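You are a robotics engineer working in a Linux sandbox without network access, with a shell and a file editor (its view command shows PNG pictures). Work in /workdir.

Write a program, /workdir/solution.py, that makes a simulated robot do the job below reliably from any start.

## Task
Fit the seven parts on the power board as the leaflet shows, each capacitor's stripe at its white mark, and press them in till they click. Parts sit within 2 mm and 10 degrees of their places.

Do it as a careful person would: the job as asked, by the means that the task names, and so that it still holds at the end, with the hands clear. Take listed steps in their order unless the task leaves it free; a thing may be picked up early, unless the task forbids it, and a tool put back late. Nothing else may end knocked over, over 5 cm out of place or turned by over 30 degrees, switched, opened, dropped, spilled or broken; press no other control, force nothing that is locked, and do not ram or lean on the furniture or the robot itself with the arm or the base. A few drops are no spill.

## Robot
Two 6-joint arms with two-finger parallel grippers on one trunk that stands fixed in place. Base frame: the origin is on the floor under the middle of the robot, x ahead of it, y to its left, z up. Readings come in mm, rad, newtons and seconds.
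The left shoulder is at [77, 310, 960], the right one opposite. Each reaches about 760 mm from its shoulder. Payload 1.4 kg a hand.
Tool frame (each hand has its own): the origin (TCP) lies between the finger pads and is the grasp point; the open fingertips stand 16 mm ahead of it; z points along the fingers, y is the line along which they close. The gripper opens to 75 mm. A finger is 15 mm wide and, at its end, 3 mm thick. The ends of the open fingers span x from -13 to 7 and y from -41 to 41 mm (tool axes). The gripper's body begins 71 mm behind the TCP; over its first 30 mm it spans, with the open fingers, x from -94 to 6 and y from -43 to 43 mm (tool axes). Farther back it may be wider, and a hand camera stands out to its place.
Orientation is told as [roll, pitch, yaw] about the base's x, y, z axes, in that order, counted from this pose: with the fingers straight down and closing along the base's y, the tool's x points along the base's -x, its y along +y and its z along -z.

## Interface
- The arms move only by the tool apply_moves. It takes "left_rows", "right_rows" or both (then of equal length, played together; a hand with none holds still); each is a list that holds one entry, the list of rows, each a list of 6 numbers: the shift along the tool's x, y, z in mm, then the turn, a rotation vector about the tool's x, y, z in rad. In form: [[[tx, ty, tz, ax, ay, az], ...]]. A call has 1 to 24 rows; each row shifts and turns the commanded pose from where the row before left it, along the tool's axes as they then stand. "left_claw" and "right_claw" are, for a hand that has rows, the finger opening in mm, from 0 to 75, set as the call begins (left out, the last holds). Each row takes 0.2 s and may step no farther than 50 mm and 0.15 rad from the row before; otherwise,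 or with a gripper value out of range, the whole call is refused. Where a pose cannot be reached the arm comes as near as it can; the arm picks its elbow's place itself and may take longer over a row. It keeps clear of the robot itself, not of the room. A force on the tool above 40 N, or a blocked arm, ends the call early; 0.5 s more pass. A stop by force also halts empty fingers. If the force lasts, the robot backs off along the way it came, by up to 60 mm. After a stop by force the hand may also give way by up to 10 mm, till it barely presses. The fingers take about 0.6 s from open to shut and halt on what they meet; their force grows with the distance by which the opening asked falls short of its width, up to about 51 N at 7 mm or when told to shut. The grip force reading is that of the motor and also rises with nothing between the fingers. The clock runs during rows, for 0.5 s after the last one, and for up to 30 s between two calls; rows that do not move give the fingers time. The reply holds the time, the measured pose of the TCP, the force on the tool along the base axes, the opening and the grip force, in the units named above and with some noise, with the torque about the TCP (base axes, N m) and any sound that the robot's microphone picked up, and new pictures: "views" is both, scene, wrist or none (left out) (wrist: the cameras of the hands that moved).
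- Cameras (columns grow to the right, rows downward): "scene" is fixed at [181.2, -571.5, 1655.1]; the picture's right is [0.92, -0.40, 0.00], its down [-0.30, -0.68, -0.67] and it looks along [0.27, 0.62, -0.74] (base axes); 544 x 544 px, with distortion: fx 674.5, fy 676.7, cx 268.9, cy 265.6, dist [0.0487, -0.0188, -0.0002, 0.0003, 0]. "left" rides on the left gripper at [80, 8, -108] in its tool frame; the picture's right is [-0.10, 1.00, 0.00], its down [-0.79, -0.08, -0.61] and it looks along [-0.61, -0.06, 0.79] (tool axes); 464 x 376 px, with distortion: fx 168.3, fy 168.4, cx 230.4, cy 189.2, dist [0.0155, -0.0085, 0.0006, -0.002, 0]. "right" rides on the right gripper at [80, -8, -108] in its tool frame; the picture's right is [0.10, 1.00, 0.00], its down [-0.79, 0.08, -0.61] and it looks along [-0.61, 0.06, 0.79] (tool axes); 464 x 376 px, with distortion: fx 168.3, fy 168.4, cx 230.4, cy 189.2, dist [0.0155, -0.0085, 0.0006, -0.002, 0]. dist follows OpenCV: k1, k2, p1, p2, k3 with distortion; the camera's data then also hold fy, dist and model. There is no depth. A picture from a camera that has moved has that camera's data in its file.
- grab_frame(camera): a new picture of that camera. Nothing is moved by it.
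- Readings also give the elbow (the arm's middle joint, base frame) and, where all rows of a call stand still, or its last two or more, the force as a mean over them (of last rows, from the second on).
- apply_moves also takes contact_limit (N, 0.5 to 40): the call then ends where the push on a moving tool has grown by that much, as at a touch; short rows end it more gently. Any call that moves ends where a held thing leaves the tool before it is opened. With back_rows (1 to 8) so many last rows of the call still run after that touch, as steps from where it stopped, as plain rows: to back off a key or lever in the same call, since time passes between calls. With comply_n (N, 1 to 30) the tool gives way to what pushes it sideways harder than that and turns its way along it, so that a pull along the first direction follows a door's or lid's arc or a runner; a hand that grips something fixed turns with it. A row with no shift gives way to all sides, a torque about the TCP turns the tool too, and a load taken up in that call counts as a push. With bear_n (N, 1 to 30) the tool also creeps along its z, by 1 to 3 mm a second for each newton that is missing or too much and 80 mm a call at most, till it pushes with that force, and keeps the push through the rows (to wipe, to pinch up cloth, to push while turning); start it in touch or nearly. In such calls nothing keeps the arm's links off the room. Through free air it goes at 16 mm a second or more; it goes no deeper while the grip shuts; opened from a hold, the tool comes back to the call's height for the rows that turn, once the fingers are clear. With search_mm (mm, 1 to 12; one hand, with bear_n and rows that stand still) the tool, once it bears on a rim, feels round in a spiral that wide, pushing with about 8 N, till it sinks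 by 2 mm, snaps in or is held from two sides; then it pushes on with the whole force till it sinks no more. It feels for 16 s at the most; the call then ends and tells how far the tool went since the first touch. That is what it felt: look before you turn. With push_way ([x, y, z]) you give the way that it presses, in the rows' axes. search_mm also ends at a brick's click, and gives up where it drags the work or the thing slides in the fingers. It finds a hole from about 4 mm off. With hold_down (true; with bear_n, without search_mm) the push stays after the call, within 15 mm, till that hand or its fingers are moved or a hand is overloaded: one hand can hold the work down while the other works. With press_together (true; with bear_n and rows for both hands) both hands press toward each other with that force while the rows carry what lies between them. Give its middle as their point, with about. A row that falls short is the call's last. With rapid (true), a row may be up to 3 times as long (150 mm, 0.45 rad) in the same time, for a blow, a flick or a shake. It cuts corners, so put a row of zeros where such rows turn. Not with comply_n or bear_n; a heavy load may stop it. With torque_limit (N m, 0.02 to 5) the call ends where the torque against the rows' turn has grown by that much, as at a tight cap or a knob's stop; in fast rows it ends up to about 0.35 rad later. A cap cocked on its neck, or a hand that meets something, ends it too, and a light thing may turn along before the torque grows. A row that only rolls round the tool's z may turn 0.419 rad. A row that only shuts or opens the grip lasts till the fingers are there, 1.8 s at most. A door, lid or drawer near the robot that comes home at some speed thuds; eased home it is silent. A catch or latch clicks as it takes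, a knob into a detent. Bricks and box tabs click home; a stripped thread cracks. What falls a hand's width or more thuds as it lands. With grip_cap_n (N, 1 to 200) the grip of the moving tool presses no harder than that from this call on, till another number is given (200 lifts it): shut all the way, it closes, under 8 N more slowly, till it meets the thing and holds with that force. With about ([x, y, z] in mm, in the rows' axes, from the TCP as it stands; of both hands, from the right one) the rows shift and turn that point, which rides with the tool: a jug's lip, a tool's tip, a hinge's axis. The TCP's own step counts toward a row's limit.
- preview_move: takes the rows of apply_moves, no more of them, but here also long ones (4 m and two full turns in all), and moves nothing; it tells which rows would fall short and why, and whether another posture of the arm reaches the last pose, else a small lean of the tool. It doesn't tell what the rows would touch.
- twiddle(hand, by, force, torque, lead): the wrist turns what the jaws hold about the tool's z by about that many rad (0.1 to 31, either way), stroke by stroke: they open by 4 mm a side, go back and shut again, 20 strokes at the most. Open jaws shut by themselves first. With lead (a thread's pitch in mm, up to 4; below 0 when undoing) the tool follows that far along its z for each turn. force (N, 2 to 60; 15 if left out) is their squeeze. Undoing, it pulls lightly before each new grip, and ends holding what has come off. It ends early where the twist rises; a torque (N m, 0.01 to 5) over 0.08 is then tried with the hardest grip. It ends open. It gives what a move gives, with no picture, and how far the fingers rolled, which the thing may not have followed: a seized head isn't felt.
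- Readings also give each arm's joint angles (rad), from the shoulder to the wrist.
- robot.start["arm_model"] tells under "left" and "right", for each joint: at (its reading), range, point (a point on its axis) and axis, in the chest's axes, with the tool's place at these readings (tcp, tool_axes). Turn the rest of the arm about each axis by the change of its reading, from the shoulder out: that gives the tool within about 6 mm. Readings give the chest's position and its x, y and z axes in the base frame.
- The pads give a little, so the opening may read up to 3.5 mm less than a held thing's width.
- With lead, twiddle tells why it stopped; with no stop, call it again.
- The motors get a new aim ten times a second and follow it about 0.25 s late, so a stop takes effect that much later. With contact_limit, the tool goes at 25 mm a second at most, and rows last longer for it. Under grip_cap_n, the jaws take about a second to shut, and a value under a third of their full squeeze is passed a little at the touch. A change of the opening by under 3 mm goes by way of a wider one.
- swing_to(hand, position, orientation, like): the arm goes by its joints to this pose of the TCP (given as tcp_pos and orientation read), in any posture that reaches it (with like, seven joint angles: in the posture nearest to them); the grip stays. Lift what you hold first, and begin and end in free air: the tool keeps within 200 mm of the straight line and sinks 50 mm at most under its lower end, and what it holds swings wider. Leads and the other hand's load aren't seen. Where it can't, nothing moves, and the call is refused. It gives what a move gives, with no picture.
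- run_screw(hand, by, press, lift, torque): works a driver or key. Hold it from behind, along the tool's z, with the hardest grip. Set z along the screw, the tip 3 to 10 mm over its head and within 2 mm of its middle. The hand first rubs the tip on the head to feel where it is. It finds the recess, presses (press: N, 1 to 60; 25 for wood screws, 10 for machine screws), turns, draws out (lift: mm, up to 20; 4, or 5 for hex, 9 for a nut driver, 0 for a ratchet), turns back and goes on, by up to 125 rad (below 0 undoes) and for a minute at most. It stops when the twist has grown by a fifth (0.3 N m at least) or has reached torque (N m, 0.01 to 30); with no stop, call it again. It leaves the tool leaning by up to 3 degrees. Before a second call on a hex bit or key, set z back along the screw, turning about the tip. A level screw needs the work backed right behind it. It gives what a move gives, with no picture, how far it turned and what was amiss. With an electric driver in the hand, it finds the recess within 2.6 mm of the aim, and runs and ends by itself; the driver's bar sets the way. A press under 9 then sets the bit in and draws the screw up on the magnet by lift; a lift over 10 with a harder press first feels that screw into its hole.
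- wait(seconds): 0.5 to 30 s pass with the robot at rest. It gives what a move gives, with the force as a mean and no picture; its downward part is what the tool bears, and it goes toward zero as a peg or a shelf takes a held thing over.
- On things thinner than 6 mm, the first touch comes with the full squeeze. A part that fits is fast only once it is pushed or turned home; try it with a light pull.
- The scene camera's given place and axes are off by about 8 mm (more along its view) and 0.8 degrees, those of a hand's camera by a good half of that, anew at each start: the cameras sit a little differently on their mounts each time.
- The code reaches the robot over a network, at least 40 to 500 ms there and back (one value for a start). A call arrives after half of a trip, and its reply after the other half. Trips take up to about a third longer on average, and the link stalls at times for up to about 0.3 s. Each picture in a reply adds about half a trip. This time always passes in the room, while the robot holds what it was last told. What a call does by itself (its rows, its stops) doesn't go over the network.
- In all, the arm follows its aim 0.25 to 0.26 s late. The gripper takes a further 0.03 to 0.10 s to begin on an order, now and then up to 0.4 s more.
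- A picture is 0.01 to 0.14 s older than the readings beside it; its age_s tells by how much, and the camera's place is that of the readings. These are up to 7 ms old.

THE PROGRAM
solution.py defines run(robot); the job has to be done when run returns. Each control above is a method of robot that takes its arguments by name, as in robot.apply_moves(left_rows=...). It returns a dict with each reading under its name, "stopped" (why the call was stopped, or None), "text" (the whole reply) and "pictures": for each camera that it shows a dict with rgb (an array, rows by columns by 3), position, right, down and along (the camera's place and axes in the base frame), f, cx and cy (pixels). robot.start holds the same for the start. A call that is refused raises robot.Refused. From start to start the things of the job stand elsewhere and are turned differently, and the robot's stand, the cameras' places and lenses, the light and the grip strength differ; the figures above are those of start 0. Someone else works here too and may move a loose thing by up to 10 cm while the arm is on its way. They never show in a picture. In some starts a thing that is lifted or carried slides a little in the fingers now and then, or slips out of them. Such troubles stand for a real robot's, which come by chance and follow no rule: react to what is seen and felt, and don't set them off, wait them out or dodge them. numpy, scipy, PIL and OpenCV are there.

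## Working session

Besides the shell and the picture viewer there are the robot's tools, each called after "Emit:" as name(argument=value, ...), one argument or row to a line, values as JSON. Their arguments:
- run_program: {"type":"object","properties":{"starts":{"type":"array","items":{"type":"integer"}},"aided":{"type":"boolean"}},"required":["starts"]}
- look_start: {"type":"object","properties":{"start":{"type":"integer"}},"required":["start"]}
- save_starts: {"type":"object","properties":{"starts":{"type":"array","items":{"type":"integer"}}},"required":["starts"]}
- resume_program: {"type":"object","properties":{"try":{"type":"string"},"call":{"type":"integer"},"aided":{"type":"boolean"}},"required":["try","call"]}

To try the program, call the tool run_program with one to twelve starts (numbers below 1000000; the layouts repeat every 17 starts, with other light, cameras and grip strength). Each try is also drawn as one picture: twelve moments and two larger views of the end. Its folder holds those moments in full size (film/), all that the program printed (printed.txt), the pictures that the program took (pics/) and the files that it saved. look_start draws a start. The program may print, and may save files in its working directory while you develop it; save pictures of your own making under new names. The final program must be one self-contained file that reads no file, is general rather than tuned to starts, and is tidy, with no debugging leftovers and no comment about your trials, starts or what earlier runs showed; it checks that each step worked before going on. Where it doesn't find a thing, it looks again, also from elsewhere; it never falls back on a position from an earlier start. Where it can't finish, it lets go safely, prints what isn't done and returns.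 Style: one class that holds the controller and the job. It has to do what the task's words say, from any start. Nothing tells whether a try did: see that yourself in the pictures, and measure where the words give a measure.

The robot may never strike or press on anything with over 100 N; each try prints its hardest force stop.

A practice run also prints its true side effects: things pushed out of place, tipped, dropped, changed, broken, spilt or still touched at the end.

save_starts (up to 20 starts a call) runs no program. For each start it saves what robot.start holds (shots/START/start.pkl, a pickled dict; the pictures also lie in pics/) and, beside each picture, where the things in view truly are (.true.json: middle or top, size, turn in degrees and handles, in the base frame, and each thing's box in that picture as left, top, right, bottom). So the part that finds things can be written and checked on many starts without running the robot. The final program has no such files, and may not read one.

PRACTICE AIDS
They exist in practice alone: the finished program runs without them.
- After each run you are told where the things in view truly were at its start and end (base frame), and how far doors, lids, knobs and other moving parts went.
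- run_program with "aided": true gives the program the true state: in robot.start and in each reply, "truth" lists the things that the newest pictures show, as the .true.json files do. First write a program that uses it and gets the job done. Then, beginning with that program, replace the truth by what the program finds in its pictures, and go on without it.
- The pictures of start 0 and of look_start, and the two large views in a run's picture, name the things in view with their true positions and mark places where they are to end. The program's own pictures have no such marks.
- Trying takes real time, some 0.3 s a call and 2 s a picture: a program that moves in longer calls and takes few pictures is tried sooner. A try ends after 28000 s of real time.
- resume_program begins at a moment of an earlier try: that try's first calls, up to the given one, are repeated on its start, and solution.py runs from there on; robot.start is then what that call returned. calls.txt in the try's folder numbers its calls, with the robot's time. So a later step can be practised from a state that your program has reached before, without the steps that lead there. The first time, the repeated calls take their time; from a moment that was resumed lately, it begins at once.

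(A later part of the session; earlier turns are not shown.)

View /tmp/m5.png

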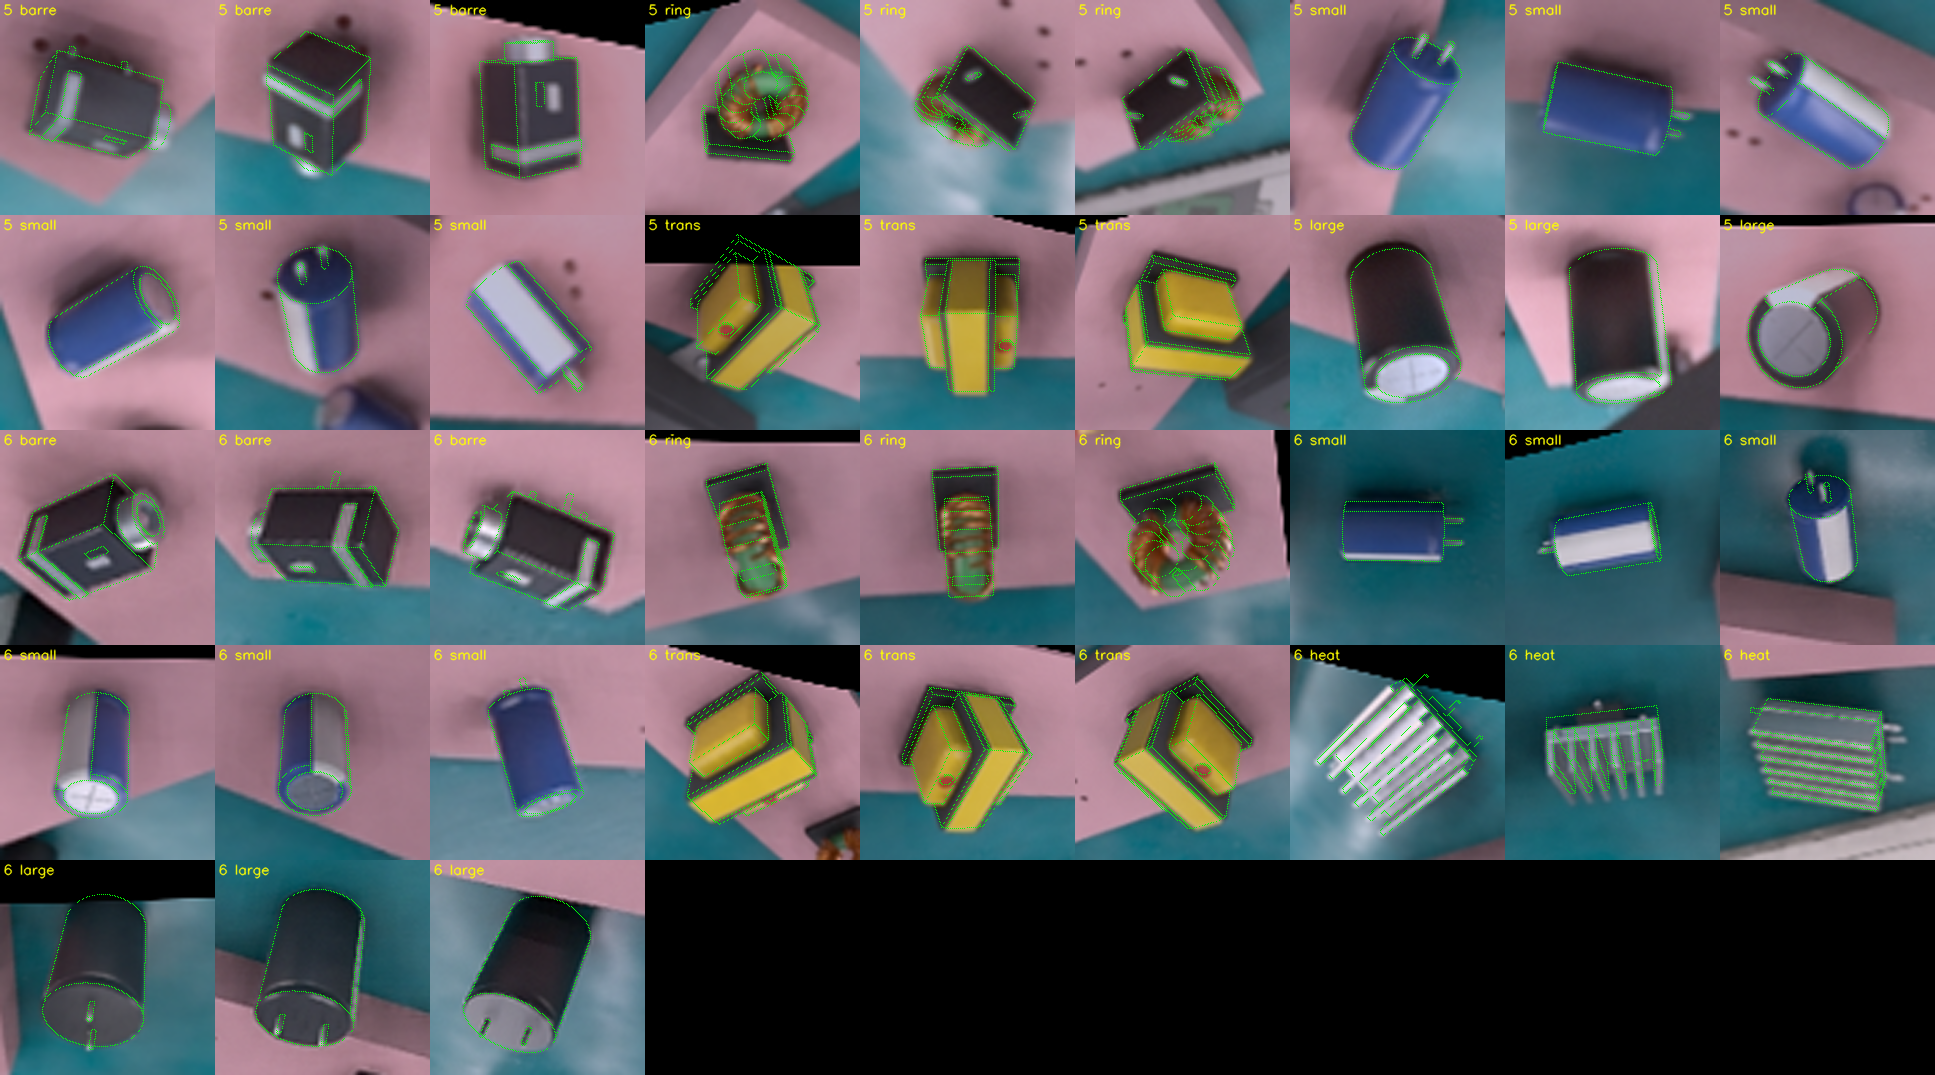

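```bash
cd /workdir; ls; wc -l src/*; ls dev; ls runs | tail -40
```

```text
dev
pics
runs
shots
solution.py
src
start0
  201 src/00_head.py
  173 src/10_cam.py
   60 src/20_hand.py
  127 src/30_parts.py
  280 src/40_fit.py
   87 src/45_map.py
  190 src/50_rig.py
  135 src/60_plan.py
  183 src/65_survey.py
    8 src/80_job.py
 1444 total
b8.pkl
b8b.pkl
base0.py
base1.py
bfit.py
build.py
cal7.pkl
camu.py
dbg.py
ex.py
fake.py
lay.py
lib.py
mont.py
p1.py
p2.py
p3.py
p4.py
p5.py
rec.py
t1.py
t10.py
t11.py
t12.py
t13.py
t14.py
t15.py
t16.py
t17.py
t18.py
t19.py
t2.py
t20.py
t21.py
t22.py
t23.py
t24.py
t25.py
t26.py
t27.py
t28.py
t29.py
t3.py
t4.py
t5.py
t6.py
t7.py
t8.py
t9.py
004_start16
005_start8
006_start25
006_start42
006_start59
006_start8
007_start25
007_start42
007_start59
007_start8
008_start16
008_start33
008_start50
008_start67
008_start84
009_start25
009_start4
009_start42
009_start59
009_start76
009_start8
010_start102
010_start103
010_start104
010_start105
010_start106
010_start107
010_start108
010_start109
010_start110
010_start111
010_start112
010_start113
011_start114
011_start115
011_start116
011_start117
011_start118
011_start121
011_start128
```

```bash
cd /workdir; cat src/00_head.py src/10_cam.py src/20_hand.py
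```

```text
"""Fits the seven parts on the power board.

The hands' cameras find the board, whose print also calibrates the arms. Each part is found by fitting
a model of it to the pictures, picked up, passed to the other hand where it lies the wrong way, set
into its holes and pressed home. Lengths are in mm, angles in rad, poses are 4x4 matrices.
"""
import functools
import itertools
import math
from types import SimpleNamespace as Record

import cv2
import numpy as np
from numpy.linalg import inv, norm
from scipy.spatial import ConvexHull
from scipy.spatial.transform import Rotation

cv2.setNumThreads(1)
DEG = math.pi / 180
UP = np.array([0.0, 0.0, 1.0])
TABLE_Z, BLOCK_Z, BOARD_Z = 760.0, 776.0, 790.0


# ---------------------------------------------------------------- geometry

def turn(vector):
    return cv2.Rodrigues(np.array(vector, float))[0]


def turn_of(matrix):
    return cv2.Rodrigues(np.ascontiguousarray(matrix[:3, :3]))[0].ravel()


def rot_x(a):
    c, s = math.cos(a), math.sin(a)
    return np.array([[1, 0, 0], [0, c, -s], [0, s, c]])


def rot_y(a):
    c, s = math.cos(a), math.sin(a)
    return np.array([[c, 0, s], [0, 1, 0], [-s, 0, c]])


def rot_z(a):
    c, s = math.cos(a), math.sin(a)
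    return np.array([[c, -s, 0], [s, c, 0], [0, 0, 1]])


def pose(rotation=None, place=(0, 0, 0)):
    result = np.eye(4)
    result[:3, 3] = place
    if rotation is not None:
        result[:3, :3] = rotation
    return result


def shift(x=0.0, y=0.0, z=0.0):
    return pose(None, (x, y, z))


def twist(six):
    return pose(turn(six[3:]), six[:3])


def twist_of(frame):
    return np.r_[frame[:3, 3], turn_of(frame)]


def carry(frame, points):
    return np.asarray(points) @ frame[:3, :3].T + frame[:3, 3]


def unit(vector):
    return np.asarray(vector) / (norm(vector) + 1e-12)


def turn_between(a, b):
    """The shortest turn that takes direction a to direction b."""
    axis = np.cross(a, b)
    if norm(axis) < 1e-9:
        axis = 1e-12 * np.cross(a, (0.6, 0.8, 0.1))
    return turn(axis / norm(axis) * math.atan2(norm(axis), np.dot(a, b)))


def angle_between(a, b):
    return math.atan2(norm(np.cross(a, b)), np.dot(a, b))


def skew(v):
    return np.array([[0, -v[2], v[1]], [v[2], 0, -v[0]], [-v[1], v[0], 0]])


def line(start, end, step=40.0, angle=0.13):
    """Poses along the straight way from start to end."""
    way, spin = end[:3, 3] - start[:3, 3], turn_of(start[:3, :3].T @ end[:3, :3])
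    count = max(1, math.ceil(max(norm(way) / step, norm(spin) / angle)))
    return [pose(start[:3, :3] @ turn(spin * k / count), start[:3, 3] + way * k / count)
            for k in range(1, count + 1)]


# ---------------------------------------------------------------- the arms

SIDE = {"left": 1, "right": -1}
OTHER = {"left": "right", "right": "left"}
DOWN = np.diag([-1.0, 1.0, -1.0])
ROOT = {hand: np.array([60.0, 300.0 * side, 960.0]) for hand, side in SIDE.items()}
WRIST_TO_TCP = np.array([44.0, 0.0, 166.3])
UPPER_ARM, FOREARM, FOREARM_BEND = 264.0, math.hypot(245, 60), math.atan2(60, 245)
LOWEST = np.array([-2.5, -1.536, 0.26, -1.536, -1.536, -2.059])
HIGHEST = np.array([2.5, 2.059, 3.054, 1.536, 1.536, 2.059])
DEAD_BAND = np.array([0.0045, 0.013, 0.009, 0.008, 0.005, 0.006])
PLAY = 0.003
# Spread and usual value of an arm's unknowns: joint zeros, sag per N m, play, base pose, camera mount.
SPREAD = np.r_[[0.03] * 6, 1e-5, 3e-4, 8e-4, 2e-3, 2e-3, 2e-3, 1e-3, [4e-4] * 5,
               [2.0] * 3, [0.008] * 3, 4.0, 4.0, 8.0, [0.01] * 3]
USUAL = np.r_[[0] * 6, 0, 5e-4, 1.7e-3, 5.5e-3, 6e-3, 6e-3, -2.8e-3, -5e-4, 0, 0, -7e-4, -8e-4, [0] * 12]


def tool_pose(place, yaw=0.0, pitch=0.0, roll=0.0):
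    """The fingers point down, then lean forward by pitch, and the whole is turned by yaw."""
    return pose(rot_z(yaw) @ rot_y(-pitch) @ rot_x(roll) @ DOWN, place)


def chain(hand, q):
    """A point on each joint's axis, the axes, and the tool's pose."""
    yaw = rot_z(q[0])
    upper, fore, wrist = yaw @ rot_y(q[1]), yaw @ rot_y(q[1] + q[2] - math.pi / 2), yaw @ rot_y(sum(q[1:4]) - math.pi)
    shoulder = ROOT[hand] + 20 * yaw[:, 0]
    elbow = shoulder + UPPER_ARM * upper[:, 2]
    knuckle = elbow + fore @ (245, 0, 60)
    centre = knuckle - 74 * wrist[:, 2]
    tool = wrist @ rot_x(q[4]) @ rot_z(q[5]) @ DOWN
    points = np.array([ROOT[hand], shoulder, elbow, knuckle, centre, centre])
    axes = np.array([UP, yaw[:, 1], yaw[:, 1], yaw[:, 1], wrist[:, 0], -tool[:, 2]])
    return points, axes, pose(tool, centre + tool @ WRIST_TO_TCP)


def forward(hand, q):
    return chain(hand, q)[2]


def inverse(hand, frame, margin=0.0):
    """The joint angles of a tool pose; None where the arm can't take it with that margin to its stops."""
    x, y, z = frame[:3, 3] - frame[:3, :3] @ WRIST_TO_TCP - ROOT[hand]
    yaw = math.atan2(y, x)
    m = rot_z(-yaw) @ frame[:3, :3] @ DOWN
    pitch = math.atan2(m[0, 2], m[2, 2])
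    out, high = math.hypot(x, y) + 74 * math.sin(pitch) - 20, z + 74 * math.cos(pitch)
    bend = (out * out + high * high - UPPER_ARM ** 2 - FOREARM ** 2) / (2 * UPPER_ARM * FOREARM)
    if abs(bend) > 1:
        return None
    bend = math.acos(bend)
    lean = math.atan2(out, high) - math.atan2(FOREARM * math.sin(bend), UPPER_ARM + FOREARM * math.cos(bend))
    elbow = bend + FOREARM_BEND
    q = np.array([yaw, lean, elbow, pitch + math.pi - lean - elbow,
                  -math.asin(max(-1.0, min(1.0, m[1, 2]))), math.atan2(m[1, 0], m[1, 1])])
    return q if (q >= LOWEST + margin).all() and (q <= HIGHEST - margin).all() else None


def jacobian(hand, q, point):
    """How a point on the tool shifts and how the tool turns with each joint."""
    points, axes, _ = chain(hand, q)
    return np.vstack([np.cross(axes, point - points).T, axes.T])


def gravity_torque(hand, q):
    points, axes, tool = chain(hand, q)
    masses = np.array([1.4, 1.0, 0.45, 0.35, 0.55]) * 9.81e-3
    centres = np.array([(points[1] + points[2]) / 2, (points[2] + points[3]) / 2, 0.3 * points[3] + 0.7 * points[4],
                        points[4] + 10 * tool[:3, 2], points[4] + tool[:3, :3] @ (8, 0, 75)])
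    borne = np.triu(np.ones((6, 6)))[:, 1:] * masses
    lever = borne @ centres - borne.sum(1)[:, None] * points
    return lever[:, 0] * axes[:, 1] - lever[:, 1] * axes[:, 0]


def joint_error(hand, unknowns, q, slack):
    """By how much the links stand off their motors' readings."""
    return unknowns[:6] + unknowns[6:12] * gravity_torque(hand, q) + unknowns[12:18] * slack


def base_error(hand, unknowns):
    return pose(None, ROOT[hand]) @ twist(unknowns[18:24]) @ pose(None, -ROOT[hand])


def true_pose(hand, unknowns, q, slack):
    return base_error(hand, unknowns) @ forward(hand, q + joint_error(hand, unknowns, q, slack))


def joint_line(hand, start, end, step=45.0, angle=0.14):
    """Joint angles along the straight way in joint space, near enough to each other for one row each."""
    count = max(1, math.ceil(abs(end - start).max() / angle))
    while True:
        way = [start + (end - start) * k / count for k in range(count + 1)]
        frames = [forward(hand, q) for q in way]
        longest = max(max(norm(a[:3, 3] - b[:3, 3]) / step, norm(turn_of(a[:3, :3].T @ b[:3, :3])) / angle)
                      for a, b in zip(frames, frames[1:]))
        if longest <= 1:
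            return way[1:]
        count = max(count + 1, int(count * longest))


# ---------------------------------------------------------------- cameras

def blur(image, sigma):
    return cv2.GaussianBlur(image, (0, 0), sigma)


def make_lens(picture):
    """A camera's inner data, with the ray of every pixel."""
    matrix = np.array([[picture["f"], 0, picture["cx"]], [0, picture["fy"], picture["cy"]], [0, 0, 1.0]])
    dist = np.array(picture["dist"], float)
    rows, columns = picture["rgb"].shape[:2]
    grid = np.dstack(np.meshgrid(np.arange(columns), np.arange(rows))).reshape(-1, 1, 2).astype(float)
    rays = cv2.undistortPointsIter(grid, matrix, dist, None, None, (3, 20, 1e-6))
    straight = cv2.initUndistortRectifyMap(matrix, dist, None, matrix, (columns, rows), cv2.CV_32FC1)
    return Record(matrix=matrix, dist=dist, f=picture["f"], size=(columns, rows), straight=straight,
                  rays=rays.reshape(rows, columns, 2).astype(np.float32))


def balanced(view):
    return view.rgb / view.white.astype(np.float32)


def camera_pose(picture):
    axes = np.c_[picture["right"], picture["down"], picture["along"]]
    return pose(Rotation.from_matrix(axes).as_matrix(), picture["position"])


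def project(lens, camera, points):
    """Pixels of points; those behind the camera or far to its side get a place outside the picture."""
    local = (np.reshape(points, (-1, 3)) - camera[:3, 3]) @ camera[:3, :3]
    depth = np.maximum(local[:, 2], 1e-3)
    x, y = local[:, 0] / depth, local[:, 1] / depth
    k1, k2, p1, p2, k3 = lens.dist
    r = np.minimum(x * x + y * y, 3.6)
    gain = 1 + r * (k1 + r * (k2 + r * k3))
    pixels = np.c_[x * gain + 2 * p1 * x * y + p2 * (r + 2 * x * x), y * gain + p1 * (r + 2 * y * y) + 2 * p2 * x * y]
    pixels = pixels * lens.matrix[(0, 1), (0, 1)] + lens.matrix[:2, 2]
    pixels[r >= 3.6] = -999
    return pixels


def in_picture(lens, pixels, border=2):
    return ((pixels >= border) & (pixels <= np.array(lens.size) - 1 - border)).all(-1)


def fine_rays(lens, box, factor):
    """Rays through a grid that is factor times finer than the pixels of box (left, top, right, bottom)."""
    left, top, right, bottom = box
    return cv2.resize(lens.rays[top:bottom, left:right], None, fx=factor, fy=factor, interpolation=cv2.INTER_LINEAR)


def on_plane(rays, camera, height=0.0):
    """Where rays meet a level plane: x, y and depth."""
    r = camera[:3, :3].astype(np.float32)
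    way = [rays[..., 0] * r[i, 0] + rays[..., 1] * r[i, 1] + r[i, 2] for i in range(3)]
    depth = np.float32(height - camera[2, 3]) / np.minimum(way[2], -1e-3)
    return depth * way[0] + np.float32(camera[0, 3]), depth * way[1] + np.float32(camera[1, 3]), depth


def from_above(lens, camera, image, xs, ys, height):
    """The picture as a map of a level plane."""
    cells = np.c_[(xs[1] - xs[0], 0, 0), (0, ys[1] - ys[0], 0), (xs[0], ys[0], height) - camera[:3, 3]]
    warp = lens.matrix @ camera[:3, :3].T @ cells
    result = cv2.warpPerspective(cv2.remap(image, *lens.straight, cv2.INTER_LINEAR), warp, (len(xs), len(ys)),
                                 flags=cv2.INTER_LINEAR | cv2.WARP_INVERSE_MAP)
    result[warp[2, 0] * np.arange(len(xs)) + warp[2, 1] * np.arange(len(ys))[:, None] + warp[2, 2] < 1] = 0
    return result


def aimed_camera(target, distance, elevation, bearing, high, wide, spin):
    """A hand camera's place and its tool's axes, for a look at target. The angles are in degrees:
    high and wide tell where in the picture the target appears, spin rolls the hand about the line of sight."""
    aim = rot_z(bearing * DEG) @ rot_y((elevation - 90) * DEG) @ DOWN
    return pose(aim @ rot_z(spin * DEG) @ rot_y((37.6 - high) * DEG) @ rot_x(wide * DEG), target - distance * aim[:, 2])


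# ---------------------------------------------------------------- the board's print

PRINT_SCALE = 8
OUTLINES = [(0, 20, 31.7, 27.7), (-43, -26, 23.7, 15.7), (3, -26.3, 25.7, 16.3), (52.4, -28, 24, 14.8)]
RINGS = [(-44, 20, 11.85, 14.1), (44, 29, 7.35, 9.7), (44, 2, 7.35, 9.7)]
HOLES = [(-44, 25), (-44, 15), (-4, 30), (4, 30), (-9, 10), (9, 10), (44, 31.5), (44, 26.5), (44, 4.5), (44, -0.5),
         (-50.5, -26), (-35.5, -26), (-6, -27.5), (12, -27.5), (3, -32), (45, -28), (55, -28), (50, -32.5)]
CHIPS = [(-23, -8), (-18, -8), (27, -8), (27, 16), (27, 36)]


def draw_print():
    """The board's white print and pads, over 140 x 100 mm about its middle."""
    image = np.zeros((200 * PRINT_SCALE, 280 * PRINT_SCALE), np.uint8)

    def fill(points, shade):
        pixels = (np.array(points) + (70, 50)) * 2 * PRINT_SCALE - 0.5
        cv2.fillPoly(image, [np.round(pixels * 16).astype(np.int32)], shade, 8, 4)

    def arc(u, v, radius, half=math.pi):
        return [(u + radius * math.sin(a), v - radius * math.cos(a)) for a in np.linspace(-half, half, 60)]

    def box(u, v, width, height):
        return [(u + a * width / 2, v + b * height / 2) for a, b in ((-1, -1), (1, -1), (1, 1), (-1, 1))]

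    for u, v, width, height in OUTLINES:
        fill(box(u, v, width + 0.6, height + 0.6), 255)
        fill(box(u, v, width - 0.6, height - 0.6), 0)
    for u, v, radius, reach in RINGS:
        fill(arc(u, v, radius + 0.3), 255)
        fill(arc(u, v, radius - 0.3), 0)
        fill([(u, v)] + arc(u, v, reach, 55 * DEG), 255)
    for u, v in HOLES:
        fill(arc(u, v, 2.0), 170)
        fill(arc(u, v, 1.1), 0)
    for u, v in CHIPS:
        fill(box(u, v, 1.6, 3.2), 170)
    fill(arc(0, 3.5, 1.8), 190)
    return blur(cv2.resize(image, None, fx=0.5, fy=0.5, interpolation=cv2.INTER_AREA).astype(np.float32) / 255, 1.0)


PRINT = draw_print()


def search_print(lens, camera, red, reach, yaws, heights):
    """Coarse match of the print near where camera (its pose in the board's frame) expects it."""
    def detail(image):
        return blur(image, 1.2) - blur(image, 4)

    pattern = detail(cv2.resize(PRINT, (140, 100), interpolation=cv2.INTER_AREA))[10:-10, 6:-6]
    xs, ys = np.arange(-64 - reach, 64 + reach) + 0.5, np.arange(-40 - reach, 40 + reach) + 0.5
    best = (-1.0, camera)
    for height, yaw in itertools.product(heights, yaws):
        trial = pose(rot_z(yaw), (0, 0, height)) @ camera
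        seen = np.clip(detail(from_above(lens, trial, red, xs, ys, 0.0)), -0.03, 0.08)
        scores = cv2.matchTemplate(seen, pattern, cv2.TM_CCOEFF_NORMED)
        row, column = np.unravel_index(scores.argmax(), scores.shape)
        if scores.max() > best[0]:
            best = (scores.max(), shift(reach - column, reach - row) @ trial)
    return best[1]


def align_print(lens, camera, red, hidden, sigmas):
    """Refines the camera's pose in the board's frame. Gives it, its covariance and the match; None if unseen."""
    for sigma in np.repeat(sigmas, 2):
        u, v, depth = on_plane(lens.rays, camera)
        inside = (abs(u) < 64) & (abs(v) < 39) & ~hidden
        if inside.sum() < 500:
            return None
        left, top, width, height = cv2.boundingRect(inside.astype(np.uint8))
        crop = np.s_[top:top + height, left:left + width]
        mask = cv2.erode(inside[crop].astype(np.float32), np.ones((3, 3)), borderValue=0)
        near, wide, used = blur(mask, sigma) + 1e-6, blur(mask, 2 * sigma + 2) + 1e-6, mask > 0
        if used.sum() < 300:
            return None

        def band(image):
            return (blur(image * mask, sigma) / near - blur(image * mask, 2 * sigma + 2) / wide)[used]

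        u, v, _ = on_plane(fine_rays(lens, (left, top, left + width, top + height), 3), camera)
        drawn = cv2.remap(PRINT, (u + 70) * PRINT_SCALE - 0.5, (v + 50) * PRINT_SCALE - 0.5, cv2.INTER_LINEAR)
        drawn = blur(cv2.resize(drawn, (width, height), interpolation=cv2.INTER_AREA), 0.8)
        x, y, z = lens.rays[crop][..., 0], lens.rays[crop][..., 1], depth[crop]
        gy, gx = (g * np.float32(lens.f) for g in np.gradient(drawn))
        slopes = np.stack([band(s) for s in (gx / z, gy / z, -(gx * x + gy * y) / z, -gx * x * y - gy * (1 + y * y),
                                             gx * (1 + x * x) + gy * x * y, gy * x - gx * y)], 1).astype(float)
        expected, seen = band(drawn), band(red[crop])
        gain = expected @ seen / (expected @ expected + 1e-9)
        if gain < 0.02:
            return None
        miss = seen / gain - expected
        weight = 1 / (1 + (miss / 0.12) ** 2)
        normal = slopes.T @ (slopes * weight[:, None]) + 1e-6 * np.eye(6)
        camera = camera @ twist(np.linalg.solve(normal, slopes.T @ (miss * weight)))
    match = expected @ seen / math.sqrt((expected @ expected) * (seen @ seen))
    return camera, inv(normal) * np.mean(weight * miss ** 2) * 40, match


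# ---------------------------------------------------------------- the hand's shape, in its tool frame

TIP_Z, FLAT_X, PALM_Z = 15.5, 6.5, -62.0
FINGER_Z = np.array([PALM_Z, -52, -40, -30, -19, -9, 0, 6, 11, TIP_Z])
FINGER_BACK = np.array([-97, -82, -61, -49, -38, -28.5, -20, -14.5, -10, -5.5])
FINGER_THICK = np.array([23.5, 23.5, 19, 15, 10.5, 7, 4.7, 3.7, 3.2, 2.8])


def box_distance(points, half):
    beyond = abs(points) - half
    return norm(np.maximum(beyond, 0), axis=-1) + np.minimum(beyond.max(-1), 0)


def box_points(half, spacing):
    """Points on the faces of a box about the origin."""
    grid = np.array(list(itertools.product(*(np.linspace(-h, h, math.ceil(2 * h / spacing) + 1) for h in half))))
    return grid[box_distance(grid, np.array(half)) > -1e-6]


def hand_boxes(hand, opening):
    """Middles and half sizes of the palm, the motor, the camera's stalk and the camera."""
    side = SIDE[hand]
    return (np.array([(-45, 0, -82), (-44, 0, -150), (28, 4 * side, -118), (81, 8 * side, -114)], float),
            np.array([(52, max(46, opening / 2 + 24), 20), (29, 29, 50), (45, 9, 7), (15, 12, 15)], float))


def finger_distance(points, opening):
    x, y, z = points[..., 0], abs(points[..., 1]) - opening / 2, points[..., 2]
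    along = np.maximum(z - TIP_Z, PALM_Z - z)
    flat, back = x - FLAT_X, (np.interp(z, FINGER_Z, FINGER_BACK) - x) * 0.72
    across = np.maximum(-y, (y - np.interp(z, FINGER_Z, FINGER_THICK)) * 0.95)
    beyond = np.stack([np.maximum(along, back), flat, across], -1)
    return norm(np.maximum(beyond, 0), axis=-1) + np.minimum(beyond.max(-1), 0)


def hand_distance(points, hand, opening):
    middles, halves = hand_boxes(hand, opening)
    return np.minimum(finger_distance(points, opening), box_distance(points[..., None, :] - middles, halves).min(-1))


def finger_points(opening):
    x = FLAT_X + (FINGER_BACK - FLAT_X) * np.array([0, 0.33, 0.67, 1])[:, None, None]
    y = (opening / 2 + FINGER_THICK * np.array([0, 1, 0, 1])[:, None]) * np.array([1, 1, -1, -1])[:, None]
    return np.stack(np.broadcast_arrays(x, y, FINGER_Z), -1).reshape(-1, 3)


@functools.lru_cache(None)
def hand_points(hand, opening):
    boxes = [middle + box_points(half, 36) for middle, half in zip(*hand_boxes(hand, opening))]
    return np.vstack([finger_points(opening)] + boxes)


def arm_balls(hand, q):
    """Middles and radii of balls that cover the arm from its shoulder to its wrist."""
    _, shoulder, elbow, knuckle, wrist, _ = chain(hand, q)[0]
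    middles = np.vstack([np.linspace(shoulder, elbow, 5), np.linspace(elbow, knuckle, 6)[1:],
                         (knuckle + wrist) / 2, wrist])
    return middles, np.array([55, 50, 50, 50, 62, 58, 52, 48, 46, 48, 48, 44.0])
```

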